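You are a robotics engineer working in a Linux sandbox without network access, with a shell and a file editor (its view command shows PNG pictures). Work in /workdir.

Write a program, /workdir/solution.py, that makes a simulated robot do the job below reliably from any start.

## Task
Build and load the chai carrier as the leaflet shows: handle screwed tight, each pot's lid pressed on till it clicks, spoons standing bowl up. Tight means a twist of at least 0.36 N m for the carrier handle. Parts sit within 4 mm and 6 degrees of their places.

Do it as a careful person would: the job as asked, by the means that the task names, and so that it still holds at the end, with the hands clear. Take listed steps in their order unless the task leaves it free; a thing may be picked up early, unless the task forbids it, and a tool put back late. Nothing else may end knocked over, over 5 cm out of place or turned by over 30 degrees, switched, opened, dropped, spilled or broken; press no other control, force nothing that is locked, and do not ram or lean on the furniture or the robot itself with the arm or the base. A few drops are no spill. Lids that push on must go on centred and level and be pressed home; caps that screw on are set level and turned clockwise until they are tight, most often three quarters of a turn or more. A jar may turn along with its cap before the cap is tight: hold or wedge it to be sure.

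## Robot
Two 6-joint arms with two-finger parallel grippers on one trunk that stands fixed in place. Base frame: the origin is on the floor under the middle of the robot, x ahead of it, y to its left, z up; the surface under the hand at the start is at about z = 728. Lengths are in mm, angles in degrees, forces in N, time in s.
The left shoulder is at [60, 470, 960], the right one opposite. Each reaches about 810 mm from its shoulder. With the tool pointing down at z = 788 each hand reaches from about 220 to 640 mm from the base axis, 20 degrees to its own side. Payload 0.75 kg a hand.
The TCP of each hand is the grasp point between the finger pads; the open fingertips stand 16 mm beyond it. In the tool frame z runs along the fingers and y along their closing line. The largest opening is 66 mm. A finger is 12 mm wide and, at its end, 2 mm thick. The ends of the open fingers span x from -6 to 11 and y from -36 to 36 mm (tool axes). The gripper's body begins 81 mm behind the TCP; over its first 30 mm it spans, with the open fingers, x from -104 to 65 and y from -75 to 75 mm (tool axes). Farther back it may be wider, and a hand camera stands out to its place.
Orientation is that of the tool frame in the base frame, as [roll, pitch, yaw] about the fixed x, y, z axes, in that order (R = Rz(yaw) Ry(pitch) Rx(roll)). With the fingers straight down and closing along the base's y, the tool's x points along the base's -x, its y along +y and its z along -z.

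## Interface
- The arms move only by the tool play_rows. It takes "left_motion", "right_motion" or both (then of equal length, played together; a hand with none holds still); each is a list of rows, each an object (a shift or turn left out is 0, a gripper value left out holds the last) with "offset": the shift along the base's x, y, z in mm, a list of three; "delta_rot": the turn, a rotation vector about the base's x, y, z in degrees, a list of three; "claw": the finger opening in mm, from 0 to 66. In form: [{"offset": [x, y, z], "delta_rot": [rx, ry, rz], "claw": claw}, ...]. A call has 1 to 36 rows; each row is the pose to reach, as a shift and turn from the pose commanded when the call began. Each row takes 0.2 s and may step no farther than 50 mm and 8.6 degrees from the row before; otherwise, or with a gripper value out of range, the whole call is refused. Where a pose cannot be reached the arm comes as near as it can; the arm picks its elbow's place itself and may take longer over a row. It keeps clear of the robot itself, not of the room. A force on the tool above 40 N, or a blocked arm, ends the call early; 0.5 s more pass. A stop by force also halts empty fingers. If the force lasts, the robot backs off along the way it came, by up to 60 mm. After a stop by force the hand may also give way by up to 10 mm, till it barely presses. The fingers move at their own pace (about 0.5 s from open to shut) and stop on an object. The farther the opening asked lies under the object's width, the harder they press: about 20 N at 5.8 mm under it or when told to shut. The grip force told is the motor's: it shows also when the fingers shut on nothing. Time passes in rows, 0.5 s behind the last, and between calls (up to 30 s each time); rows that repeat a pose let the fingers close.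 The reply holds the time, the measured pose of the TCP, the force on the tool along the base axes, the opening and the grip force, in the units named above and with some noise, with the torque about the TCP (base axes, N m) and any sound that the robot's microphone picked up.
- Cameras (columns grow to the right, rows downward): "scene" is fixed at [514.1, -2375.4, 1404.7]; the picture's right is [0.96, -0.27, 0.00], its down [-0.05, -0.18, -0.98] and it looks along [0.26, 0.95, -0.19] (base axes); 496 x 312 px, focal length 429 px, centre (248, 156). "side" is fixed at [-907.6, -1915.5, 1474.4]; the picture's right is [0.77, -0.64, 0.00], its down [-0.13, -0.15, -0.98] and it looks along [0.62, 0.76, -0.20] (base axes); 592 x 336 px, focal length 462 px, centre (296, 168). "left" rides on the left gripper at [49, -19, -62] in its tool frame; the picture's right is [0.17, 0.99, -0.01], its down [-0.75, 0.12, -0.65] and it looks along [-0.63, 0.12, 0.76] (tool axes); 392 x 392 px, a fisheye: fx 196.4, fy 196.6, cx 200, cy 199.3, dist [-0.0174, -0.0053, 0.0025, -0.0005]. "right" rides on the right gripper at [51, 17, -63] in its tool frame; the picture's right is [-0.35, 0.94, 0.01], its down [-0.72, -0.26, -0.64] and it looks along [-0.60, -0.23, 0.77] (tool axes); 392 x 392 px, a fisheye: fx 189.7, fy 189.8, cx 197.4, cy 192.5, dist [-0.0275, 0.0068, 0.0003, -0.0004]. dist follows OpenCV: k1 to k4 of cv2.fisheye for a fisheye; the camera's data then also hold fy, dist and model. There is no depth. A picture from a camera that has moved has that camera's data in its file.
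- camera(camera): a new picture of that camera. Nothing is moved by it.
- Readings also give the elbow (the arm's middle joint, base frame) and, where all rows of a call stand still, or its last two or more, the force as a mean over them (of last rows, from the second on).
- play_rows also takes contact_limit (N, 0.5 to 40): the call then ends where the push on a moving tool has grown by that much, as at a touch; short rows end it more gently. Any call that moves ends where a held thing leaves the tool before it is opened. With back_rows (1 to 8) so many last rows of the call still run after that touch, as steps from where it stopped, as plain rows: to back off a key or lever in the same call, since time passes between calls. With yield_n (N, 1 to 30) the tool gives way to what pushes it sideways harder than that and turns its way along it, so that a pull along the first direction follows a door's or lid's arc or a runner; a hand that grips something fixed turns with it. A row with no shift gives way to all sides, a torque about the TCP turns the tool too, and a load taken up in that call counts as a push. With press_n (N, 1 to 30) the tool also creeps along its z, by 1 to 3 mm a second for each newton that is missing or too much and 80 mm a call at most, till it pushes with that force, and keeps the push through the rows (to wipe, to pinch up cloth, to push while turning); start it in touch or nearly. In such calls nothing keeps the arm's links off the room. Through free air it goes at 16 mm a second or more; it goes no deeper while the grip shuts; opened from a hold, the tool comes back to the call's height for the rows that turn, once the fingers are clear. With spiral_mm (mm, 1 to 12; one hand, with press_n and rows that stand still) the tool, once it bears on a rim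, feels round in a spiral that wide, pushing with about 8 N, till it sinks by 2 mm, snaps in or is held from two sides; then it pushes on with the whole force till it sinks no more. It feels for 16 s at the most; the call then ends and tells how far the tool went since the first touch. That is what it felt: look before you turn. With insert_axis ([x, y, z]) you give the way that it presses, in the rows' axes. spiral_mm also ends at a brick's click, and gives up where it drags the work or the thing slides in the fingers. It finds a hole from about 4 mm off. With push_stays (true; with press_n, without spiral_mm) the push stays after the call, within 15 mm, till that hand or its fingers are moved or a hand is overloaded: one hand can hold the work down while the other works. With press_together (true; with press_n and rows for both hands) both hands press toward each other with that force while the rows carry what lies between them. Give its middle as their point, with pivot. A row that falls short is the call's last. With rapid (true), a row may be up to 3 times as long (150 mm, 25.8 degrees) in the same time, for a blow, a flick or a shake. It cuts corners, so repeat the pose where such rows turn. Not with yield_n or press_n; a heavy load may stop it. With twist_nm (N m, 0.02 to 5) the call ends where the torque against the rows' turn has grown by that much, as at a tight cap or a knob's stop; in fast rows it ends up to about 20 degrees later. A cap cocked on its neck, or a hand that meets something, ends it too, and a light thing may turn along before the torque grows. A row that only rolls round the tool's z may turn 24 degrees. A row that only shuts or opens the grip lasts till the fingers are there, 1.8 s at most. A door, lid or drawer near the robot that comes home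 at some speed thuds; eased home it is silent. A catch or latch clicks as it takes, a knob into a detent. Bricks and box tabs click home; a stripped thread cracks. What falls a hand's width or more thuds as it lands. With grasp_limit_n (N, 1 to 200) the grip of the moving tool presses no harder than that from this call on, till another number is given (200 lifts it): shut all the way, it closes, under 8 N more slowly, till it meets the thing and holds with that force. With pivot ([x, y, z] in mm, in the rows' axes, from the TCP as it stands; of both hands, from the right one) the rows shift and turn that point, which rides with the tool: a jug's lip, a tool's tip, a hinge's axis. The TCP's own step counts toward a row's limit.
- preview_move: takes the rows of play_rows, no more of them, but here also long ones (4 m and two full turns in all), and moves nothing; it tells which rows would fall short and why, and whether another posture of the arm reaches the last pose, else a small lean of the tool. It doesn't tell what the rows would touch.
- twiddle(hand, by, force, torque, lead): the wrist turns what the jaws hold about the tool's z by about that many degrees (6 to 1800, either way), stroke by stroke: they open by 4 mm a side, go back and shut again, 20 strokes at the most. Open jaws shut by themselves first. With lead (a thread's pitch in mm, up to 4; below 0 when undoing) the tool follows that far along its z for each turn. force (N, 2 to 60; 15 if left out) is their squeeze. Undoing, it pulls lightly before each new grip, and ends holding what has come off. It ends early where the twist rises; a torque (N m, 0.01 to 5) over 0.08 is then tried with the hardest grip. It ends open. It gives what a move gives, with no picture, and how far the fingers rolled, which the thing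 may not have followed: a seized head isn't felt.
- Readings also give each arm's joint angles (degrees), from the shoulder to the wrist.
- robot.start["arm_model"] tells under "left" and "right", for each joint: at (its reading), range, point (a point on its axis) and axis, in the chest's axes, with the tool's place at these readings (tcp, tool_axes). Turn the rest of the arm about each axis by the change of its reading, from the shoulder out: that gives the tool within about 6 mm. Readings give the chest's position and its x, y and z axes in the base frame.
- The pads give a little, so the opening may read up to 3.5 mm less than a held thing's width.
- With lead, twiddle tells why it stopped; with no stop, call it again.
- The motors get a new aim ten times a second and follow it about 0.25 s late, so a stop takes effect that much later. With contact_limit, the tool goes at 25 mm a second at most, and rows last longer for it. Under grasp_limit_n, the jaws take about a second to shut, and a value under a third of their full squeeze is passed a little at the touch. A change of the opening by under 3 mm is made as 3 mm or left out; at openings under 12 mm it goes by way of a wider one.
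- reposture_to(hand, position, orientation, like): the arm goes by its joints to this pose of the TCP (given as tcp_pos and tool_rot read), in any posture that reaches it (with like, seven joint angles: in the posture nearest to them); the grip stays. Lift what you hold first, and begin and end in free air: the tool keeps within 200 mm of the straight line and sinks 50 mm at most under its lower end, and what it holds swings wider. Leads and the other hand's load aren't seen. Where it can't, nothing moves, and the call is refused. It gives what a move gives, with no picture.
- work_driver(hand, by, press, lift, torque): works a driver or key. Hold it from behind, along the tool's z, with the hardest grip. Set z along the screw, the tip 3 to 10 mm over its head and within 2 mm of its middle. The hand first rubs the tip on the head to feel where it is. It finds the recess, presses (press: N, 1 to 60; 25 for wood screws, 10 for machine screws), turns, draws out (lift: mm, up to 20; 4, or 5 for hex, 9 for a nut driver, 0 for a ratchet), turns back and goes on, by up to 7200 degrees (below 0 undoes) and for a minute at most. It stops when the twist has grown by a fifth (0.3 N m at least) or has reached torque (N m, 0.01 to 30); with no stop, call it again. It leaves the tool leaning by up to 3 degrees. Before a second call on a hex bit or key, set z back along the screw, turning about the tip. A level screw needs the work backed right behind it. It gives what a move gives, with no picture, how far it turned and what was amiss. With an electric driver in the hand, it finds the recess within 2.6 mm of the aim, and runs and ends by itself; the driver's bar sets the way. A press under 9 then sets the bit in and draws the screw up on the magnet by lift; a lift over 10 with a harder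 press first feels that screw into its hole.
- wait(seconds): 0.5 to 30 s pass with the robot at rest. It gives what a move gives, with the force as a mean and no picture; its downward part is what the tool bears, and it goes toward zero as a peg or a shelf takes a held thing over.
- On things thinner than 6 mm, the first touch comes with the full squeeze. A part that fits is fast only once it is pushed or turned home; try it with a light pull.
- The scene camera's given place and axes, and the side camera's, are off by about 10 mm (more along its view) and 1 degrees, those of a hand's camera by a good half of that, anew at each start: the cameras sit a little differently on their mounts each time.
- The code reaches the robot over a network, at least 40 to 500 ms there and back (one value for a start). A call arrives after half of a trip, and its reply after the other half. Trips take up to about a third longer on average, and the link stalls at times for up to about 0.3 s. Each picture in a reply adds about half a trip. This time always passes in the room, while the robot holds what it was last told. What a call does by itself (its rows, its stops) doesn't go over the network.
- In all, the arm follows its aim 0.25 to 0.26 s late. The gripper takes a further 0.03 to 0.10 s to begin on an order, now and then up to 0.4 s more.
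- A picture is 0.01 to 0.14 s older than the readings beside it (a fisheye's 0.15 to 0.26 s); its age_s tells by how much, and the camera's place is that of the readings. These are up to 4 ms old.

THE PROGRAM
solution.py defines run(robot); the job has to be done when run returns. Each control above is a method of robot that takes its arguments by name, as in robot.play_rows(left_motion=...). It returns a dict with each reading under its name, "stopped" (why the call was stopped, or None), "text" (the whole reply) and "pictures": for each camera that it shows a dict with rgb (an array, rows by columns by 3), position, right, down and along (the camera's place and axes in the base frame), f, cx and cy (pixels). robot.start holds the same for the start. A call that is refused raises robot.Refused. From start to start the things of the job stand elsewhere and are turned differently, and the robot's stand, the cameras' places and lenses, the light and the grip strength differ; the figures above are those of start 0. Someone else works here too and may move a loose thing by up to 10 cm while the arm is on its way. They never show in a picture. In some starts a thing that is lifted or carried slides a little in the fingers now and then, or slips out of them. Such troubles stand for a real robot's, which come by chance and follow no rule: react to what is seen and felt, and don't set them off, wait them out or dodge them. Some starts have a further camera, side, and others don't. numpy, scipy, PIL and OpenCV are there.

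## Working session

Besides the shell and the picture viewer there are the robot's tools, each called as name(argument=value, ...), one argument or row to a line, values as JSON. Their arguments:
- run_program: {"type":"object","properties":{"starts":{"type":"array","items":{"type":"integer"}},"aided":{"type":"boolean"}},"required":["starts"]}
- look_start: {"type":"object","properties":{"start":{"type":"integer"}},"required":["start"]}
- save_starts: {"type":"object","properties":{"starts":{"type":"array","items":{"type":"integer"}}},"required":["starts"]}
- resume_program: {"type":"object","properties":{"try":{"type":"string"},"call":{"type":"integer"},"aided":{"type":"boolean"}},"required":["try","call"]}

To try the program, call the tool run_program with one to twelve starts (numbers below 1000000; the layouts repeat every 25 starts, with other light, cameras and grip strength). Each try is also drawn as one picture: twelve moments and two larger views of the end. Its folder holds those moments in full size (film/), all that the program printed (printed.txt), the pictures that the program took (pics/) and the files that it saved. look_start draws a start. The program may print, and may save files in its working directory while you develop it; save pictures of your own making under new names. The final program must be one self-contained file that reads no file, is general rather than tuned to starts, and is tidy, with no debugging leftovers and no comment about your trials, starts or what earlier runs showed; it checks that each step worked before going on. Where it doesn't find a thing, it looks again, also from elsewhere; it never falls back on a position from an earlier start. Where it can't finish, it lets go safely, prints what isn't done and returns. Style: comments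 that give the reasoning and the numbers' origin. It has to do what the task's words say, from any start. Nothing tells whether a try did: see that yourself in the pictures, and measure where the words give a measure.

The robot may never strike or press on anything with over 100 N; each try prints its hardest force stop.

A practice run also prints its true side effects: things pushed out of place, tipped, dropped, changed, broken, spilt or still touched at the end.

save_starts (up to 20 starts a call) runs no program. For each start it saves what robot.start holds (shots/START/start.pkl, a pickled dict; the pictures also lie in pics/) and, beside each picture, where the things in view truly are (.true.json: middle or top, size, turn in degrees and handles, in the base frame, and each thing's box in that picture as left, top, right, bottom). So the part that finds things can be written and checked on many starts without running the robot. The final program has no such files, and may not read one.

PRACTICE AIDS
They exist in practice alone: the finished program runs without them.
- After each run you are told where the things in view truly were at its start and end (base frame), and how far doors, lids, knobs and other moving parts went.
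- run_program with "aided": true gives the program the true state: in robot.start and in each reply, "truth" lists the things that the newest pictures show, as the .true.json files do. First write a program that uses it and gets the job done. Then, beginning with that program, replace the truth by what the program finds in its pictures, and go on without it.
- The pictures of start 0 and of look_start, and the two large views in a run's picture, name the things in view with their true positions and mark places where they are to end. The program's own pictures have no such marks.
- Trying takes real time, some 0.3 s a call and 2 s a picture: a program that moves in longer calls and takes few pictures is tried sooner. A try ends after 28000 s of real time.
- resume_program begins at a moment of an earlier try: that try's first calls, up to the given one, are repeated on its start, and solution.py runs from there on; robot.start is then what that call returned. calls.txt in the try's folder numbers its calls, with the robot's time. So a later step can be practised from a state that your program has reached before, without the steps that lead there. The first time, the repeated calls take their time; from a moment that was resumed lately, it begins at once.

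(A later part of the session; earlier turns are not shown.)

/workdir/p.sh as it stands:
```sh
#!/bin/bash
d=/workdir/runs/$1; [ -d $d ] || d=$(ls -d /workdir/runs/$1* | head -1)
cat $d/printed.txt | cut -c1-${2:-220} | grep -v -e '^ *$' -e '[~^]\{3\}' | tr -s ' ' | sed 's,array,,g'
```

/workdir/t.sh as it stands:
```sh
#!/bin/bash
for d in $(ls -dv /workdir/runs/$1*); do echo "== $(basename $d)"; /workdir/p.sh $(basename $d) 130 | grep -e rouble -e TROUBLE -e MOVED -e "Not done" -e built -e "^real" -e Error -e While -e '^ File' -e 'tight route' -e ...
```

```bash
cd /workdir && ./t.sh 038 30; cat exp/full.py; ls tools; cat tools/off.py tools/ov.py tools/hist.py tools/ed.py; cat tools/par.sh; du -sh runs; df -h . | tail -1
```

```text
== 038_start0
Trouble with glass 6 in its hole: the right arm cannot reach [ 762. -205. 799.].
[517/82] TROUBLE at insert>fetch>pick>grasp>move
[693/112] !!MOVED green pot lid [425.0, -264.0, 742.0] [416.0, -315.0, 742.0] 0 hands [770, 82]
[694/112] !!MOVED green pot lid [416.0, -315.0, 742.0] [412.0, -337.0, 742.0] 0 hands [790, 98]
Trouble with the green lid pressed on: the green lid is not where it should be.
[695/113] TROUBLE at insert>fetch>pick>grasp>look_closely
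[748/124] !!MOVED stirring spoon [418.0, 4.0, 804.0] [415.0, 4.0, 793.0] 5 hands [458, 34]
[798/131] !!MOVED stirring spoon [295.0, 24.0, 808.0] [287.0, 18.0, 772.0] 88 hands [461, 62]
[821/137] robot says {'left hand out of reach, approached as far as the arm can': "row 18 (row 18: the arm would meet the robot
Trouble with the carrier and the plate's rest back in their places: the left arm was stopped on its way: row 18 (row 18: the arm w
[821/137] TROUBLE at put_back>travel
[854/146] robot says {'left hand out of reach, approached as far as the arm can': "row 18 (row 18: the arm would meet the robot
Trouble with the carrier and the plate's rest back in their places: the left arm was stopped on its way: row 18 (row 18: the arm w
[854/146] TROUBLE at put_back>travel
[926/173] robot says {'left hand out of reach, approached as far as the arm can': "row 18 (row 18: the arm would meet the robot
Trouble with the carrier and the plate's rest back in their places: the left arm was stopped on its way: row 18 (row 18: the arm w
[926/173] TROUBLE at put_back>travel
[981/196] robot says {'left hand out of reach, approached as far as the arm can': "row 18 (row 18: the arm would meet the robot
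Trouble with the carrier and the plate's rest back in their places: the left arm was stopped on its way: row 18 (row 18: the arm w
[981/196] TROUBLE at put_back>travel
[1036/219] robot says {'left hand out of reach, approached as far as the arm can': "row 18 (row 18: the arm would meet the robo
Trouble with the carrier and the plate's rest back in their places: the left arm was stopped on its way: row 18 (row 18: the arm w
[1036/219] TROUBLE at put_back>travel
Not done: the carrier and the plate's rest back in their places.
real 2142 MB 1637 cpu 129
== 038_start3
[87/38] !!MOVED green fennel pot [425.0, -199.0, 768.0] [430.0, -252.0, 768.0] 0 hands [708, 78]
Trouble with the green pot in its hole: the green pot is not where it should be.
[587/98] TROUBLE at insert>fetch>pick>grasp>look_closely
[649/110] robot says {'stopped': 'stopped in row 2 (right hand): the force on the tool passed its limit at 42 N (the readings a
[672/112] robot says {'stopped': 'stopped in row 2 (right hand): the force on the tool passed its limit at 40 N (the readings a
Trouble with the white lid pressed on: the white lid does not go into its place.
[702/114] TROUBLE at insert
[781/131] !!MOVED stirring spoon [438.0, 24.0, 808.0] [437.0, 27.0, 798.0] 4 hands [440, 32]
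[800/135] !!MOVED stirring spoon [323.0, 30.0, 808.0] [322.0, 30.0, 798.0] 0 hands [434, 32]
[827/141] robot says {'left hand out of reach, approached as far as the arm can': "row 18 (row 18: the arm would meet the robot
Trouble with the carrier and the plate's rest back in their places: the left arm was stopped on its way: row 18 (row 18: the arm w
[827/141] TROUBLE at put_back>travel
[846/146] robot says {'left hand out of reach, approached as far as the arm can': "row 18 (row 18: the arm would meet the robot
Trouble with the carrier and the plate's rest back in their places: the left arm was stopped on its way: row 18 (row 18: the arm w
[846/146] TROUBLE at put_back>travel
[899/168] robot says {'left hand out of reach, approached as far as the arm can': "row 18 (row 18: the arm would meet the robot
Trouble with the carrier and the plate's rest back in their places: the left arm was stopped on its way: row 18 (row 18: the arm w
[899/168] TROUBLE at put_back>travel
[954/191] robot says {'left hand out of reach, approached as far as the arm can': "row 18 (row 18: the arm would meet the robot
Trouble with the carrier and the plate's rest back in their places: the left arm was stopped on its way: row 18 (row 18: the arm w
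[954/191] TROUBLE at put_back>travel
[1007/213] robot says {'left hand out of reach, approached as far as the arm can': "row 18 (row 18: the arm would meet the robo
Trouble with the carrier and the plate's rest back in their places: the left arm was stopped on its way: row 18 (row 18: the arm w
[1007/213] TROUBLE at put_back>travel
Not done: the carrier and the plate's rest back in their places.
real 1667 MB 1256 cpu 110
== 038_start4
Trouble with the sleeve on the stud: the sleeve is not where it should be.
[88/39] TROUBLE at insert>fetch>pick>grasp>look_closely
[208/62] !!MOVED carrier handle [385.0, -20.0, 861.0] [385.0, -19.0, 851.0] 0 hands [454, 11]
[727/117] !!MOVED stirring spoon [441.0, -18.0, 809.0] [441.0, -17.0, 798.0] 0 hands [478, 32]
[749/121] !!MOVED stirring spoon [326.0, -26.0, 810.0] [328.0, -28.0, 798.0] 3 hands [482, 37]
== 038_start5
[674/108] !!MOVED stirring spoon [511.0, 156.0, 805.0] [511.0, 157.0, 796.0] 0 hands [33, 622]
[694/112] !!MOVED stirring spoon [396.0, 175.0, 806.0] [398.0, 176.0, 796.0] 4 hands [29, 622]
The carrier is built and loaded.
real 1408 MB 1475 cpu 87
== 038_start6
[187/57] !!MOVED carrier handle [370.0, -28.0, 867.0] [391.0, -42.0, 850.0] 29 hands [477, 44]
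[188/57] !!MOVED carrier handle [391.0, -42.0, 850.0] [434.0, -95.0, 834.0] 18 hands [536, 56]
[190/58] !!MOVED carrier handle [434.0, -95.0, 834.0] [453.0, -204.0, 751.0] 86 hands [669, 312]
Trouble with the handle tight: the plate is not where it should be.
[195/59] TROUBLE at tighten_handle>grasp>look_closely
Trouble with the handle tight: the plate is not where it should be.
[210/63] TROUBLE at tighten_handle>grasp>look_closely
Trouble with the handle tight: the plate is not where it should be.
[260/85] TROUBLE at tighten_handle>grasp>look_closely
Trouble with the handle tight: the plate is not where it should be.
[311/107] TROUBLE at tighten_handle>grasp>look_closely
Trouble with the handle tight: the plate is not where it should be.
[361/129] TROUBLE at tighten_handle>grasp>look_closely
[391/136] robot says {'left hand out of reach, approached as far as the arm can': "row 2 (row 2: the arm would meet the robot's
Trouble with the carrier and the plate's rest back in their places: the left arm was stopped on its way: row 2 (row 2: the arm wou
[391/136] TROUBLE at put_back>travel
[418/145] robot says {'left hand out of reach, approached as far as the arm can': "row 2 (row 2: the arm would meet the robot's
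Trouble with the carrier and the plate's rest back in their places: the left arm was stopped on its way: row 2 (row 2: the arm wou
[418/145] TROUBLE at put_back>travel
[483/172] robot says {'left hand out of reach, approached as far as the arm can': "row 2 (row 2: the arm would meet the robot's
Trouble with the carrier and the plate's rest back in their places: the left arm was stopped on its way: row 2 (row 2: the arm wou
[483/172] TROUBLE at put_back>travel
[548/199] robot says {'left hand out of reach, approached as far as the arm can': "row 2 (row 2: the arm would meet the robot's
Trouble with the carrier and the plate's rest back in their places: the left arm was stopped on its way: row 2 (row 2: the arm wou
[548/199] TROUBLE at put_back>travel
[614/226] robot says {'left hand out of reach, approached as far as the arm can': "row 2 (row 2: the arm would meet the robot's
Trouble with the carrier and the plate's rest back in their places: the left arm was stopped on its way: row 2 (row 2: the arm wou
[614/226] TROUBLE at put_back>travel
Not done: the handle tight; glass 1 in its hole; glass 2 in its hole; glass 3 in its hole; glass 4 in its hole; glass 5 in its hol
real 1081 MB 1072 cpu 114
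== 038_start9
Trouble with the carrier within reach: something is in the way of the rest.
[168/53] TROUBLE at bring_near>put_down
While clearing the left hand: the rest cannot be placed as it is held.
While clearing the left hand: the rest cannot be placed as it is held.
Trouble with glass 1 in its hole: the glass cannot be placed as it is held.
[402/63] TROUBLE at insert>fetch>best_place
Trouble with the green lid pressed on: the green lid does not go into its place.
[780/117] TROUBLE at insert
While clearing the right hand: something is in the way of the green lid.
While clearing the right hand: something is in the way of the green lid.
[790/119] !!MOVED green pot lid [553.0, -129.0, 868.0] [560.0, -124.0, 736.0] 0 hands [630, 152]
[790/119] robot says {'heard': 'thud'}
Trouble with the green lid pressed on: the fingers met something on their way to the green lid.
[813/124] TROUBLE at insert>fetch>pick>grasp
[830/129] robot says {'right hand out of reach, approached as far as the arm can': 'row 12 (row 12: the arm is stretched; short
Trouble with the green lid pressed on: the right arm was stopped on its way: row 12 (row 12: the arm is stretched; short by 11.0 m
[830/129] TROUBLE at look_again>survey>look_at>travel
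[925/158] !!MOVED stirring spoon [428.0, 1.0, 797.0] [427.0, 4.0, 788.0] 1 hands [463, 38]
[948/162] !!MOVED stirring spoon [312.0, 11.0, 797.0] [312.0, 12.0, 788.0] 1 hands [456, 36]
[977/168] !!MOVED carrier base [371.0, 8.0, 751.0] [364.0, 32.0, 751.0] 0 hands [454, 110]
[977/168] !!MOVED spacer sleeve [371.0, 8.0, 745.0] [364.0, 33.0, 745.0] 0 hands [456, 114]
[977/168] !!MOVED ring plate [371.0, 7.0, 763.0] [364.0, 32.0, 763.0] 0 hands [447, 102]
[977/168] !!MOVED cutting glass [327.0, -39.0, 770.0] [316.0, -11.0, 773.0] 7 hands [481, 57]
[977/168] !!MOVED cutting glass [327.0, -39.0, 770.0] [340.0, 165.0, 770.0] 0 hands [339, 197]
[977/168] !!MOVED cutting glass [327.0, -39.0, 770.0] [409.0, 78.0, 770.0] 0 hands [407, 154]
[977/168] !!MOVED cutting glass [327.0, -39.0, 770.0] [418.0, 155.0, 770.0] 0 hands [350, 216]
[977/168] !!MOVED cutting glass [327.0, -39.0, 770.0] [397.0, -22.0, 770.0] 0 hands [491, 108]
[977/168] !!MOVED cutting glass [327.0, -39.0, 770.0] [329.0, 86.0, 770.0] 0 hands [400, 123]
[977/168] !!MOVED white sugar pot [401.0, -123.0, 763.0] [390.0, -99.0, 763.0] 0 hands [562, 133]
[977/168] !!MOVED green fennel pot [321.0, -116.0, 763.0] [310.0, -90.0, 763.0] 0 hands [556, 96]
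an1.py
an2.py
an3.py
an3b.py
an3c.py
an4.py
an5.py
an6.py
cam0.py
common.py
dims.py
e.py
ed.py
exp_head.py
hist.py
kin0.py
mock.py
off.py
ov.py
ov2.py
ov3.py
par.sh
sheet.py
t1.py
t10.py
t11.py
t12.py
t13.py
t14.py
t15.py
t16.py
t17.py
t18.py
t19.py
t2.py
t20.py
t21.py
t22.py
t23.py
t3.py
t4.py
t5.py
t6.py
t7.py
t8.py
t9.py
import glob,sys,types,time
from common import *
np.set_printoptions(precision=2,suppress=True,linewidth=220)
for f in sorted(glob.glob('/workdir/src/[0-9]*.py')): exec(compile(open(f).read(),f,'exec'))
class FakeRobot:
    def __init__(s,d): s.start=d
def over(view,outs=(),k=3,crop=None,mask=False,gamma=1):
    im=np.uint8((np.asarray(view.rgb)/255.)**gamma*255)
    if mask is not False:
        m=view.clear if mask is True else mask
        im=im.copy();im[(cv2.dilate(m,np.ones((3,3)))-m)>0]=(0,0,255)
    im=cv2.resize(im,None,fx=k,fy=k,interpolation=cv2.INTER_CUBIC)
    for o,col in zip(outs,[(0,255,0),(255,0,255),(0,255,255),(255,255,0)]*20):
        for u in view.project(np.asarray(o)[:,:3]): cv2.circle(im,tuple(np.int32(((u+.5)*k-.5)*8)),8,col,-1,cv2.LINE_AA,3)
    if crop is not None:
        c=np.int32(view.project(np.asarray(crop[0],float))*k);h=int(crop[1]*k);im=np.pad(im,((h,h),(h,h),(0,0)));c=np.clip(c,0,392*k).astype(int);im=im[c[1]:c[1]+2*h,c[0]:c[0]+2*h]
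    return im[::-1,::-1]
exec(compile(open('/workdir/src/dev.py').read(),'/workdir/src/dev.py','exec'))
np.set_printoptions(precision=2,suppress=True,linewidth=220)
def rd(run,name):
    r=load(glob.glob(f'/workdir/runs/{run}')[0]+f'/{name}.pkl')
    if name=='views':
        for v in r:
            if v.rgb.ndim<3: v.rgb=cv2.imdecode(v.rgb,-1);v.clear=cv2.imdecode(v.clear,-1)
    return r
def pin(view,at,half,n=400,outs=(),gamma=1,up=Z):
    "virtual pinhole picture looking at a point, +-half mm wide there"
    at=np.asarray(at,float);d=unit(at-view.eye);r=unit(np.cross(d,up));dn=np.cross(d,r)
    u,v=np.meshgrid(*[np.linspace(-half,half,n)]*2)
    px=view.project(at+u[...,None]*r+v[...,None]*dn)
    im=cv2.remap(view.rgb,np.float32(px),None,cv2.INTER_CUBIC);im=np.uint8((im/255.)**gamma*255)
    for o,col in zip(outs,[(0,255,0),(255,0,255),(0,255,255),(255,255,0)]*20):
        P=np.asarray(o)[:,:3]-view.eye;P=P/(P@d)[:,None]*norm(at-view.eye)
        for a,b in zip(P@r,P@dn): cv2.circle(im,(int((a/half+1)/2*(n-1)*8),int((b/half+1)/2*(n-1)*8)),8,col,-1,cv2.LINE_AA,3)
    return im
def wire(piece,n=8):
    h=ConvexHull(piece);E=set()
    for s,nb,eq in zip(h.simplices,h.neighbors,h.equations):
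        for k in range(3):
            if eq[:3]@h.equations[nb[k]][:3]<.999: E.add(tuple(sorted(np.delete(s,k))))
    return np.vstack([np.linspace(piece[a],piece[b],n) for a,b in E])
def surveys(pat='0[01][923]_start*'):
    return sorted([d.split('/')[-2] for d in glob.glob(f'/workdir/runs/{pat}/ck_sur.pkl')],key=lambda d:int(d.split('start')[1]))
def sur(d):
    V=rd(d,'views');_,(room,plate,G)=rd(d,'ck_sur');DEV['truth']=V[-1].truth;return V,room,plate,G
from off import *
# ov.py RUN idx : overlays of recorded fits
V=rd(sys.argv[1],'views');R=rd(sys.argv[1],'rec');idx=eval('np.r_['+sys.argv[2]+']');n=int(sys.argv[3]) if len(sys.argv)>3 else 4
ims=[]
for i in idx:
    if i>=len(V): continue
    v=V[i];outs=[placed(a[2],SHAPES[a[1].split()[-1]].outline(apply(inv(a[2]),v.eye))) for tag,_,_,a in R if tag in('hold','seen','carrier') and a[0]==v.index]
    ims.append(cv2.putText(over(v,outs,k=4/n,gamma=.8).copy(),str(v.index),(5,20),0,.6,(255,255,0),2))
save('a',grid(ims,min(n,len(ims))))
from off import *
# hist.py RUN name [a b]: true history of a thing
last=None;a,b=map(int,sys.argv[3:5]) if len(sys.argv)>3 else (0,1e9)
for l in rd(sys.argv[1],'log'):
    T=[(t['centre'],t['yaw'],t['tilt'],t['foot_top_z']) for t in l[3].get('truth',[]) if sys.argv[2] in t['name']]
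    new=[t for t in T if t not in (last or [])]
    if new and a<=l[0]<=b: print(l[0],l[1],l[3].get('clock'),str(new).replace('.0',''),'L',np.round(l[3]['left_tcp_pos']),'R',np.round(l[3]['right_tcp_pos']))
    last=T or last
def sub(f,*pairs):
    f='/workdir/'+(f if '/' in f else 'src/'+f);s=open(f).read()
    for a,b in zip(pairs[::2],pairs[1::2]):
        if isinstance(a,tuple):
            assert s.count(a[0])==1,(f,a[0],s.count(a[0]));i=s.index(a[0]);j=s.index(a[1],i+1) if a[1] else len(s);s=s[:i]+b+s[j:]
        else:
            assert s.count(a)==1,(f,a,s.count(a));s=s.replace(a,b)
    open(f,'w').write(s)
#!/bin/bash
export OMP_NUM_THREADS=1 OPENBLAS_NUM_THREADS=1
(python3 "$1" 0 "${@:2}" > /tmp/a.txt 2>/tmp/ea.txt & python3 "$1" 1 "${@:2}" > /tmp/b.txt 2>/tmp/eb.txt; wait); cat /tmp/a.txt /tmp/b.txt | sed 's/np.float..//g' | sort -s -n -k1,1; cat /tmp/ea.txt /tmp/eb.txt | grep -v '[~^]\{3\}' | tail -7
2.5G	runs
/dev/vda        252G  4.3G   77G   6% /
```

```bash
cd /workdir && cat tools/mock.py; ls runs/038_start5 | head -50; ls runs/038_start5/film
```

```text
exec(open('/workdir/tools/off.py').read())
LOG=[];W={'w':0,'turn':0}
def note(*a): LOG.append(a)
def play(self,commands,claw=None,**o):
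    self.command=commands[-1];q=self.aim()
    if len(commands)==1: W['turn']+=q[5]-self.q[5];self.q=self.q.copy();self.q[5]=q[5]
    if claw is not None: self.width=W['w'] if claw==0 else min(claw,66)
    self.reply=dict(self.reply);self.reply[self.side+'_torque']=[0,0,.7*(W['turn']>1480)];W['rows']+=len(commands);W['calls']+=1
def follow(self,path,effort=0.,**o):
    self.q=np.array(path[-1]);self.command=forward(self.nominal,self.q);self.heard+='click';W['rows']+=len(path)+1;W['calls']+=1
    self.reply=dict(self.reply);self.reply[self.side+'_elbow']=origin(self.shoulder@turn(2,self.q[0])@turn(1,self.q[1])@shift(UPPER_ARM))
class V0: index=0
Arm.play=play;Arm.follow=follow;Arm.look=lambda s:V0();Arm.fix_command=lambda s:None
def refit(t,*a,**k): t=copy.copy(t);t.merit=2;t.in_view=1;return t
def check_hold(room,arm): arm.held.pose=arm.pose@arm.in_hand;return V0()
def locate_carrier(*a): return True
def inspect(room,t,v): t.pose=room.one('base').pose@t.seat;W['w']=17
def search(name,*a,**k): return [Thing('rest',W['rest'])]
def find_bar(room,arm,h): h.seat=shift(41*Z)@turn(2,np.random.uniform(0,180));h.pose=room.one("base").pose@h.seat
_grasp=grasp
def grasp(room,plan): W['w']=plan.width;_grasp(room,plan);W['w']=17
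def load_room(d):
    room=rd(d,'room');room.failed=[];room.homes={};room.wanted=dict(STOCK);room.floor=room.table;room.fixtures.append(DECK)
    for t in room.things: t.shape=SHAPES[t.kind];t.seat=None
    for a in room.arms: a.heard='';a.extra_trail=np.zeros((2,6));a.effort=0
    if not room.all('sleeve'): room.things.append(Thing('sleeve',shift([*[t for t in truth(20) if 'sleeve' in t['name']][0]['centre'][:2],room.table])))
    room.ground=ConvexHull(np.vstack([apply(t.pose,t.shape.corners)[:,:2] for t in room.things if t.name in STOCK])).equations
    W.update(rest=shift(-19*Z)@room.one('plate').pose,turn=0,rows=0,calls=0)
    if d.endswith('t21'): W['rest']=W['rest']@turn(2,18)
    return room
if __name__=='__main__':
  sel=eval(sys.argv[2]) if len(sys.argv)>2 else range(25)
  for d in [surveys()[i] for i in sel][int(sys.argv[1])::2]:
    room=load_room(d);t0=time.time();LOG.clear();out=''
    for what,step,*args in STEPS:
        try: step(room,*args)
        except Trouble as e:
            out=f'FAIL {what}: {e} @'+'>'.join(f.name for f in traceback.extract_tb(e.__traceback__)[2:]);dump(f'/tmp/fail{d.split("start")[1]}.pkl',room);break
    P=[l for l in LOG if l[0]=='PLAN']
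    print(d.split('start')[1],f"cpu{time.time()-t0:.0f} sim{W['rows']*.2+W['calls']*.8:.0f}",*[f"{l[1].split()[-1][:2]}{l[2][0]}{l[5]:.0f}/{l[6]:.0f}{'' if l[3] else '>'}:{l[4]:.1f}" for l in P if not l[3] or l[4]>4],*[f'gap{l[1]:.0f}' for l in LOG if l[0]=='tow gap'],out,flush=True)
calls.txt
ck_0.pkl
ck_1.pkl
ck_10.pkl
ck_11.pkl
ck_12.pkl
ck_13.pkl
ck_14.pkl
ck_15.pkl
ck_16.pkl
ck_17.pkl
ck_18.pkl
ck_2.pkl
ck_3.pkl
ck_4.pkl
ck_5.pkl
ck_6.pkl
ck_7.pkl
ck_8.pkl
ck_9.pkl
film
film.png
log.pkl
pics
printed.txt
rec.pkl
solution.py
views.pkl
00_0s.png
01_43s.png
02_92s.png
03_136s.png
04_234s.png
05_326s.png
06_404s.png
07_553s.png
08_761s.png
09_941s.png
10_1102s.png
11_1251s.png
```

View /workdir/runs/038_start5/film.png

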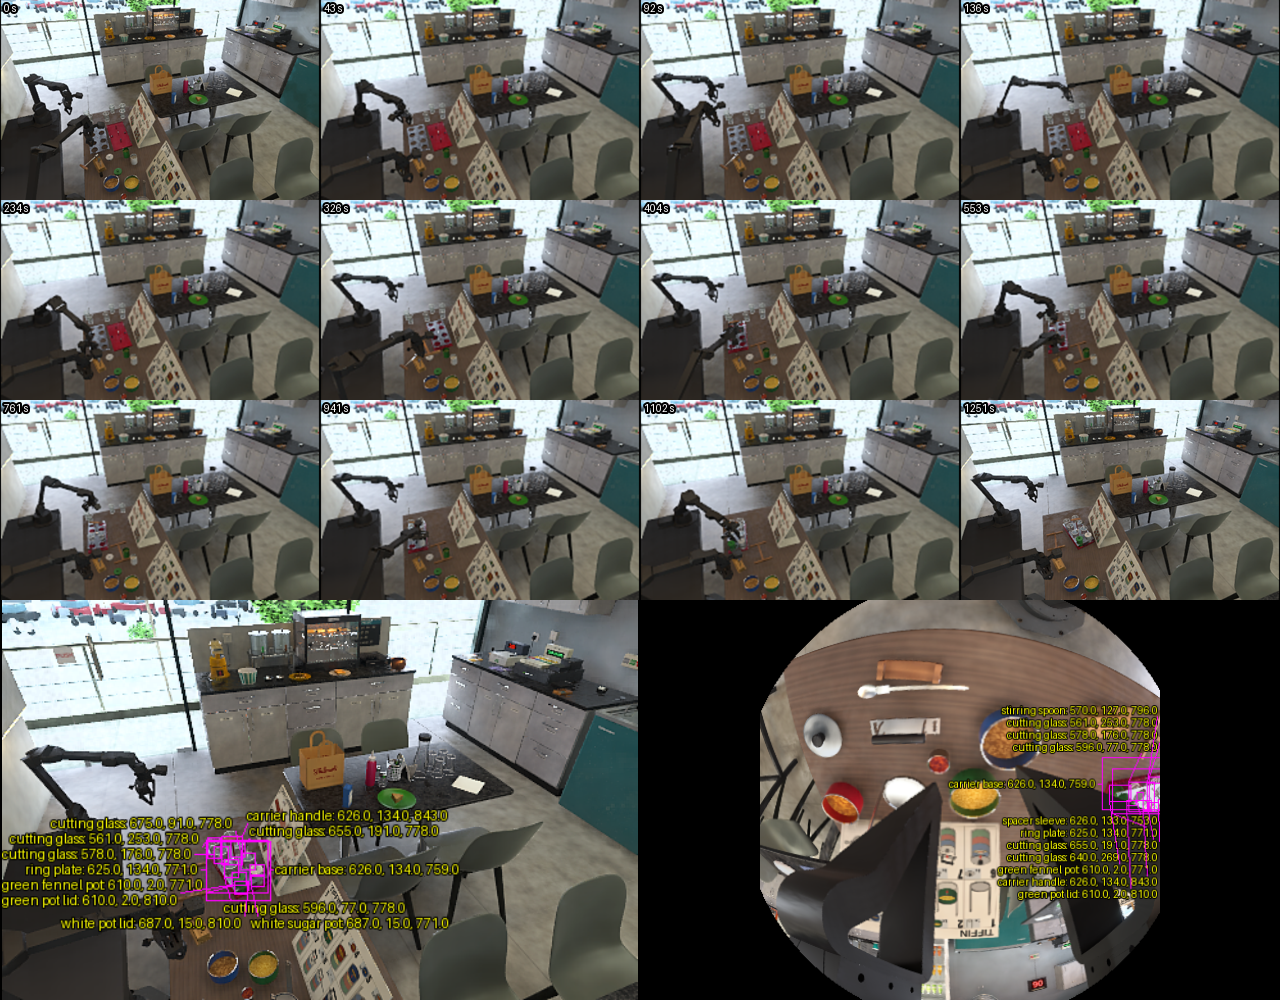

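```bash
cd /workdir && ./p.sh 038_start6 200 | head -60
```

```text
[47/20] calibration misfit [3.2 3.2 5.2 0.8 3.3 1.9 3. 1.3 3.4 4. 1. 1.3 1.1 0.6 0.9 1.1 1. 1.8 0.8 1.8]
[84/38] spoon [-22. 0. 6.] 1.48 0.93
[84/38] spoon [22. 0. 6.] 1.47 0.96
[84/38] spoon [-123.2 -90.3 6.6] 0.54 0.4
[84/38] missing [] []
[84/38] CHECKPOINT 0 clock 183.4
[84/38] PLAN sleeve right True 1.95 35.03 34.89 [ 0.1 0.3 29.9] [535. 25.7 736.3]
[88/39] seen sleeve 1.86 [ 0.8 1.2 0.1 -0. -0. -0. ]
[90/39] at [ 0.2 -0.9 -0.1 0.3 -0.2 0. ]
[91/39] width 20.6 [-0.3 -1.4 -0.3 0.3 -0.2 -0.1]
[93/40] hold sleeve 0.87 48 [ 0.1 -0.1 -1.3 0. 0. -0. ] 20.6
[96/41] hold sleeve 0.92 48 [ 0.1 -0. -0.1 0. 0. -0. ] 20.6
[96/41] carrier 0.95 146 [-2.1 -2.4 1.1 -0.2 -0.1 -0.1]
[97/41] over [-0.1 0.2 2.8]
[98/41] enter 1.0 [ 0.1 0.4 -5.8] [5.2 4.6 3.4]
[102/41] down True [ 1.2 1.3 -0.2] [(([ 0., -0.]), 5.0, 0)]
[105/42] carrier 0.94 135 [-0.3 0.1 0.5 -0. 0.1 0.4]
[105/42] INSPECT sleeve 2.0 2.0 0.55 [ 2.3 1.8 -0.7] 0.78 [(([ 0., -0.]), 5.0, 0)]
[105/42] CHECKPOINT 1 clock 253.2
[105/42] PLAN plate left True 1.2 21.0 21.0 [ -0. -39.8 5. ] [532.7 28.1 775.4]
[111/43] seen plate 1.86 [ 0.2 0.8 -0.4 -0. -0. 0.1]
[113/43] at [ 0.4 -0.8 0.4 -0.1 -0. 0.1]
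[114/43] width 47.0 [-0. -1.1 0.9 0.1 -0. 0.1]
[116/44] hold plate 0.92 176 [-0.8 0.2 0.3 0. -0.1 0. ] 47.0
[118/45] hold plate 0.88 176 [ 0. -0. -0. -0. 0.3 -0. ] 47.0
[118/45] carrier 0.79 170 [ 1.1 2.1 -0.2 -0.1 -0.1 -0.3]
[123/45] over [-0.2 1.8 3.4]
[124/45] enter 1.0 [ 1.6 -1.4 -5.4] [ 2. -3.2 1.2]
[125/45] down True [0.2 0.2 0.7] [(([-1., -0.]), 39.0, 0)]
[128/46] carrier 0.89 269 [-0.3 -0.3 0.6 -0.1 -0.2 -0. ]
[128/46] INSPECT plate 1.77 1.79 0.7 [ 0. 0. -0.] 0.24 [(([-1., -0.]), 39.0, 0)]
[128/46] CHECKPOINT 2 clock 297.4
[133/48] tow gap 17.2
[133/48] PLAN rest right True 2.07 0.03 0.0 [ 89. -21.5 19. ] [ 541.8 -255.3 733.9]
[136/49] seen rest 1.82 [ 1.5 -0.3 -0.1 0. -0. 0.1]
[139/49] at [-0.3 -0.7 -0.9 0.2 0.2 0.1]
[140/49] width 10.9 [-0.9 -0.5 -0.5 0.2 0.1 -0. ]
[142/50] hold rest 0.79 46 [ 2.5 -0.2 -0.4 0. -1. 0. ] 10.9
[143/50] PLAN plate left True 0.59 0.0 0.0 [-125.5 0. 4.5] [355.4 -19.9 774.9]
[147/51] seen plate 1.73 [ 0.4 -0.2 0.4 -0. -0. -0.2]
[150/51] at [0.2 0.4 0.4 0.1 0. 0.1]
[151/51] width 25.7 [-0.2 1.2 1.4 -0.1 -0.1 0.2]
[153/51] towed [ 1.4 3.9 -1.2 -0.5 -0.3 -1.1] [([364.0, -21.0, 763.0], -83.0, 0)] [([458.0, -346.0, 746.0], 11.0, 91)]
[157/52] carrier 0.82 240 [ 0.6 1. 0.6 0. -0.1 -0.5]
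[160/53] hold rest 0.78 47 [ 0.3 0.1 0.1 0.2 -0.6 -0.1] 10.9
[162/53] put [2.1 1.2 0.2]
[165/54] seen rest 1.78 [ 4.8 1.5 -0.1 0. 0. -0.2]
[166/54] CHECKPOINT 3 clock 387.6
[166/54] PLAN handle right True 3.55 35.4 56.0 [ 0. 9.7 45.5] [363.1 -18.4 780.6]
[170/55] seen handle 1.68 [0.7 1.1 0.9 0.9 0.2 0.1]
[173/55] at [ 0.4 -0.8 -0.3 0.3 0.1 0.4]
[174/55] width 8.9 [ 0.6 0.5 -0.2 -0.1 0.2 0.3]
[176/56] hold handle 0.74 43 [ 4.3 0.1 7.7 -0.1 0.2 0.1] 9.0
[179/57] hold handle 0.74 42 [ -7.2 -0.4 -2.1 0.1 -21.5 -1. ] 9.1
[179/57] carrier 0.9 146 [ 0.3 -0.3 1.4 0. 0.1 0.2]
[184/57] over [ 0.1 -0.7 0.4]
[185/57] enter 1.0 [ 0.6 0.8 -4.8] [-13.8 -10.4 7.2]
[186/57] down True [0.1 1.2 2. ] [(([7.7, 5.1]), 60.0, 8)]
[187/57] !!MOVED carrier handle [370.0, -28.0, 867.0] [391.0, -42.0, 850.0] 29 hands [477, 44]
[188/57] !!MOVED carrier handle [391.0, -42.0, 850.0] [434.0, -95.0, 834.0] 18 hands [536, 56]
```

```bash
cd /workdir && ./p.sh 038_start6 200 | sed -n 60,75p; cd tools; python3 hist.py 038_start6 'carrier handle' 165 195; python3 hist.py 038_start6 'ring plate' 120 200; python3 ov.py 038_start6 54,55,56,57 2
```

```text
[188/57] !!MOVED carrier handle [391.0, -42.0, 850.0] [434.0, -95.0, 834.0] 18 hands [536, 56]
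[189/58] carrier 0.43 171 [ 0.3 1.2 -0.1 -0.3 0.1 -0. ]
[189/58] INSPECT handle 0.29 0.44 0.66 [1.6 0. 1.3] 1.02 []
[189/58] CHECKPOINT 4 clock 432.1
[189/58] PLAN plate left True 0.95 14.0 14.0 [-131.9 -0. 3.7] [362.9 -18.8 776.3]
[190/58] !!MOVED carrier handle [434.0, -95.0, 834.0] [453.0, -204.0, 751.0] 86 hands [669, 312]
[195/59] seen plate 0.59 [ 3. 2. -0.1 0. -0. 1.3]
Trouble with the handle tight: the plate is not where it should be.
[195/59] TROUBLE at tighten_handle>grasp>look_closely
[201/60] carrier 0.28 299 [-0. -2.7 0.2 0. -0. -0.1]
[205/62] looked again [('handle', ([362.9, -18.8, 852.1]), 206)]
[205/62] PLAN plate left True 1.84 14.0 14.0 [-131.9 -0. 3.7] [362.9 -18.8 776.3]
[210/63] seen plate 0.57 [ 2.8 2. -0.1 -0. -0. 1.2]
Trouble with the handle tight: the plate is not where it should be.
[210/63] TROUBLE at tighten_handle>grasp>look_closely
[216/64] carrier 0.26 298 [ 1.2 -2.3 1.5 0.1 -0. -0.2]
174 play_rows 404.3 [([458, -346, 746], 11, 91, [730, 762])] L [ 363.  405. 1013.] R [ 444. -315.  751.]
175 play_rows 406.1 [([459, -345, 770], 11, 106, [738, 802])] L [ 363.  405. 1013.] R [ 445. -316.  781.]
120 play_rows 284.6 [([533, 24, 791], 89, 1, [788, 794])] L [494.  24. 795.] R [ 358. -419. 1010.]
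121 play_rows 286.0 [([534, 21, 792], 89, 0, [790, 794])] L [495.  22. 796.] R [ 358. -419. 1010.]
122 play_rows 287.3 [([536, 21, 796], 89, 0, [794, 799])] L [496.  22. 800.] R [ 358. -419. 1010.]
123 play_rows 288.7 [([534, 25, 796], 89, 0, [793, 798])] L [495.  25. 799.] R [ 358. -419. 1010.]
124 play_rows 290.9 [([536, 21, 787], 89, 0, [784, 790])] L [496.  22. 790.] R [ 358. -419. 1010.]
125 play_rows 292.7 [([535, 23, 775], 89, 0, [773, 777])] L [495.  23. 778.] R [ 358. -419. 1010.]
126 play_rows 295.1 [([535, 23, 775], 89, 0, [773, 776])] L [495.  23. 778.] R [ 358. -419. 1010.]
151 play_rows 351.6 [([535, 22, 775], 88, 0, [773, 777])] L [539. 148. 778.] R [ 357. -417. 1009.]
152 play_rows 356.5 [([395, -16, 775], 96, 1, [771, 779])] L [382. 110. 779.] R [ 357. -417. 1009.]
153 play_rows 358.4 [([363, -22, 775], 97, 1, [771, 779])] L [348. 103. 779.] R [ 357. -417. 1009.]
155 play_rows 361.4 [([363, -22, 775], 97, 0, [773, 777])] L [344. 100. 781.] R [ 357. -417. 1009.]
180 play_rows 419.6 [([364, -22, 778], 97, 14, [756, 799])] L [ 363.  405. 1013.] R [356. -33. 834.]
181 play_rows 420.9 [([364, -22, 778], 97, 14, [756, 800])] L [ 363.  405. 1013.] R [356. -33. 834.]
182 play_rows 422.2 [([364, -22, 777], 97, 10, [761, 792])] L [ 363.  405. 1013.] R [357. -33. 840.]
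183 play_rows 423.6 [([364, -22, 778], 97, 14, [756, 800])] L [ 363.  405. 1013.] R [356. -32. 835.]
184 play_rows 425.0 [([364, -22, 778], 97, 15, [754, 802])] L [ 363.  405. 1013.] R [356. -33. 833.]
185 play_rows 426.7 [([364, -22, 779], 97, 20, [749, 810])] L [ 363.  405. 1013.] R [356. -32. 828.]
186 play_rows 428.3 [([364, -22, 782], 97, 22, [745, 819])] L [ 363.  405. 1013.] R [356. -31. 825.]
188 play_rows 432.1 [([365, -22, 776], 97, 6, [766, 786])] L [ 363.  405. 1013.] R [385. -68. 837.]
190 play_rows 437.8 [([364, -22, 779], 97, 20, [750, 807])] L [ 363.  405. 1013.] R [ 370. -381.  995.]Traceback (most recent call last):
  File "/workdir/tools/hist.py", line 7, in <module>
    if new and a<=l[0]<=b: print(l[0],l[1],l[3].get('clock'),str(new).replace('.0',''),'L',np.round(l[3]['left_tcp_pos']),'R',np.round(l[3]['right_tcp_pos']))
                                                                                                    ~~~~^^^^^^^^^^^^^^^^
KeyError: 'left_tcp_pos'
```

View /workdir/view/a.png

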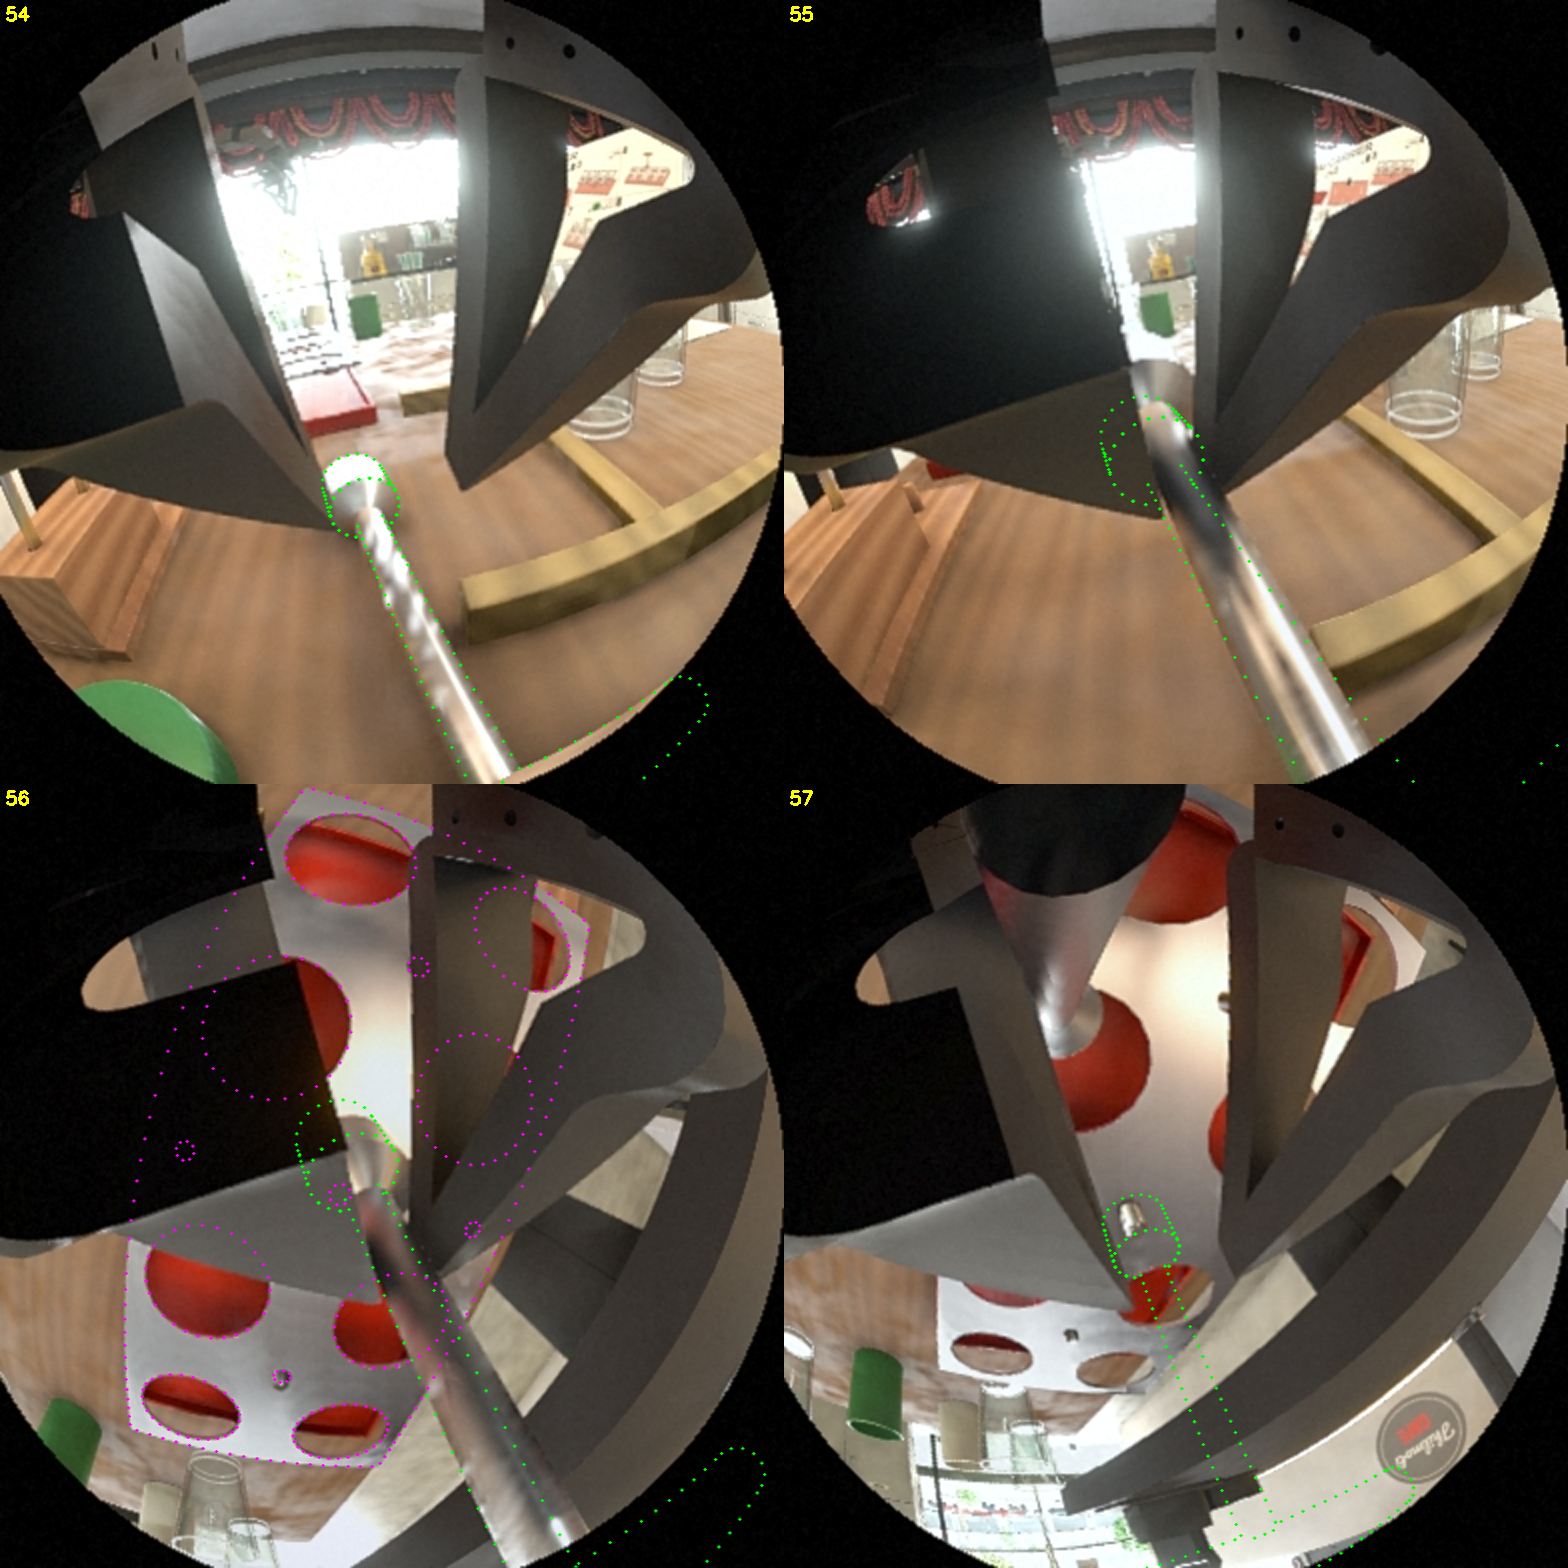

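```bash
cd /workdir && sed -i "s/if new and a<=l\[0\]<=b:/if new and a<=l[0]<=b and 'left_tcp_pos' in l[3]:/" tools/hist.py && for d in $(ls -dv runs/0[23]*); do n=$(basename $d); if grep -q 'PLAN handle' $d/printed.txt; then echo "== $n"; ./p.sh $n 150 | grep -A14 'PLAN handle' | grep -e 'PLAN handle' -e 'hold handle' -e enter -e down -e 'INSPECT handle' -e ' put ' ; fi; done
```

```text
== 030_start1
[737/12] PLAN handle right True 1.3 35.0 35.0 [ -1. 0.5 135.5] [565. -43.6 768.8]
== 032_start1
[1139/105] PLAN handle right True 1.33 35.0 35.0 [ -1. 0.5 135.5] [565. -43.6 768.8]
[1160/108] put [ 1.2 -0.8 0.9]
== 037_start2
[323/99] PLAN handle right True 4.44 23.14 70.0 [ 0. 10.3 86.1] [346.3 142.1 775.9]
[335/101] hold handle 0.76 115 [-0.4 -0.1 1.1 0.9 -0.5 -0.2] 9.0
[339/102] hold handle 0.8 116 [ 0.1 0.1 0. -0.8 0. 0.5] 9.0
[345/102] enter 1.0 [ 1.2 1.3 -8.2] [-10.2 -11.9 2.8]
[346/102] down True [ 1.2 0.8 -1.7] [(([-0., 0.]), 47.0, 0)]
[349/103] INSPECT handle 1.38 1.74 0.88 [ 1.3 -0.7 -1.3] 0.55 [(([-0., 0.]), 47.0, 0)]
== 038_start0
[174/54] PLAN handle right True 3.26 34.76 56.0 [ 0. 9.7 65.5] [358.3 16.9 773.3]
[186/56] hold handle 0.89 94 [-0.7 -0.1 1.8 1.5 -0.6 -0.5] 9.3
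[189/57] hold handle 0.91 92 [ 0.1 0.1 -0. -0.2 0.1 -0.3] 9.3
[193/57] enter 1.0 [ 0.1 0.3 -6.6] [-9.6 -9.3 2.2]
[194/57] down True [-0.1 0.7 -0. ] [(([-0.7, -2.1]), 47.0, 2)]
[197/58] INSPECT handle 1.17 1.44 0.84 [ 3.1 -0.9 -0. ] 1.18 [(([0., 0.]), 47.0, 0)]
== 038_start3
[182/58] PLAN handle right True 0.58 13.17 14.0 [ 1.5 0. 137. ] [375.5 28.7 780.5]
[190/60] hold handle 0.8 107 [ 0.9 -0.3 -1.3 0. -0.4 0.5] 19.3
[193/61] hold handle 0.79 108 [-0.2 -0.2 0.5 0.1 -0.3 0.1] 19.3
[198/61] enter 1.0 [-0.3 -0.4 -5.9] [13.7 22. -1. ]
[199/61] down True [-0.3 -1. -5.9] [(([-0., 0.]), 47.0, 0)]
[202/62] INSPECT handle 1.28 1.31 1.0 [-0.3 -0.2 1.6] 0.59 [(([-0., 0.]), 47.0, 0)]
== 038_start4
[189/59] PLAN handle right True 3.38 34.41 56.0 [ 0. 9.7 65.5] [381.9 -15.7 778.4]
[199/61] hold handle 0.86 82 [-1. -0.5 3.2 0.1 -2.1 -0.4] 9.0
[202/62] hold handle 0.57 120 [-10.2 0.1 8.6 -0.4 1. -0.4] 9.0
[206/62] enter 1.0 [ -0.3 -0.3 -10.3] [2.2 1.1 1.9]
[207/62] down True [-0.4 -0.3 -5.1] [(([ 1. , -0.1]), 57.0, 1)]
[210/63] INSPECT handle 1.19 1.53 1.0 [ 2.4 -1.3 0.5] 0.87 [(([0., 0.]), 47.0, 0)]
== 038_start5
[195/58] PLAN handle right True 4.27 27.41 63.0 [ 0. 10. 87.3] [450.4 164.6 776.6]
[205/60] hold handle 0.68 130 [-0.5 0.1 -0.5 1.3 0.1 -0.2] 8.9
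[209/61] hold handle 0.83 125 [-0. 0.5 -0.7 1. 0.4 -0.7] 8.9
[212/61] enter 1.0 [ 0.7 -1.4 -10.9] [ 1.9 -0.2 4.8]
[213/61] down True [ 1. -0.9 -0.8] [(([-0., 0.]), 47.0, 0)]
[216/62] INSPECT handle 1.59 1.83 0.97 [ 1.2 -1.1 -1.8] 0.62 [(([-0., 0.]), 47.0, 0)]
== 038_start6
[166/54] PLAN handle right True 3.55 35.4 56.0 [ 0. 9.7 45.5] [363.1 -18.4 780.6]
[176/56] hold handle 0.74 43 [ 4.3 0.1 7.7 -0.1 0.2 0.1] 9.0
[179/57] hold handle 0.74 42 [ -7.2 -0.4 -2.1 0.1 -21.5 -1. ] 9.1
[185/57] enter 1.0 [ 0.6 0.8 -4.8] [-13.8 -10.4 7.2]
[186/57] down True [0.1 1.2 2. ] [(([7.7, 5.1]), 60.0, 8)]
[189/58] INSPECT handle 0.29 0.44 0.66 [1.6 0. 1.3] 1.02 []
== 038_start9
[176/54] PLAN handle right True 7.15 2.9 91.0 [ 0. 10. 87.3] [366.2 9.2 769.2]
[188/56] hold handle 0.76 93 [ 0.4 0.2 -1.7 0. 2.1 -0.5] 9.0
[191/57] hold handle 0.89 89 [-0.4 0.6 -2.4 -0.3 2. 0.9] 9.0
[197/57] enter 1.0 [ 0.6 0.5 -2.5] [-10.8 -8.6 9.7]
[198/57] enter 1.8 [-0.3 0.8 -2.9] [ 7.1 8.3 -7. ]
[199/57] enter 2.6 [-2.2 1.5 -3.3] [-11.3 -5.3 11.2]
[200/57] enter 3.5 [ 0.4 -0.5 -11.4] [ -9.3 -10.7 10.1]
[201/57] down True [ 0.7 -0.1 -1.5] [(([-2. , -0.2]), 47.0, 2)]
[204/58] INSPECT handle 1.8 1.95 0.76 [ 1.1 -2.9 -2.2] 0.57 [(([0., 0.]), 47.0, 0)]
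```

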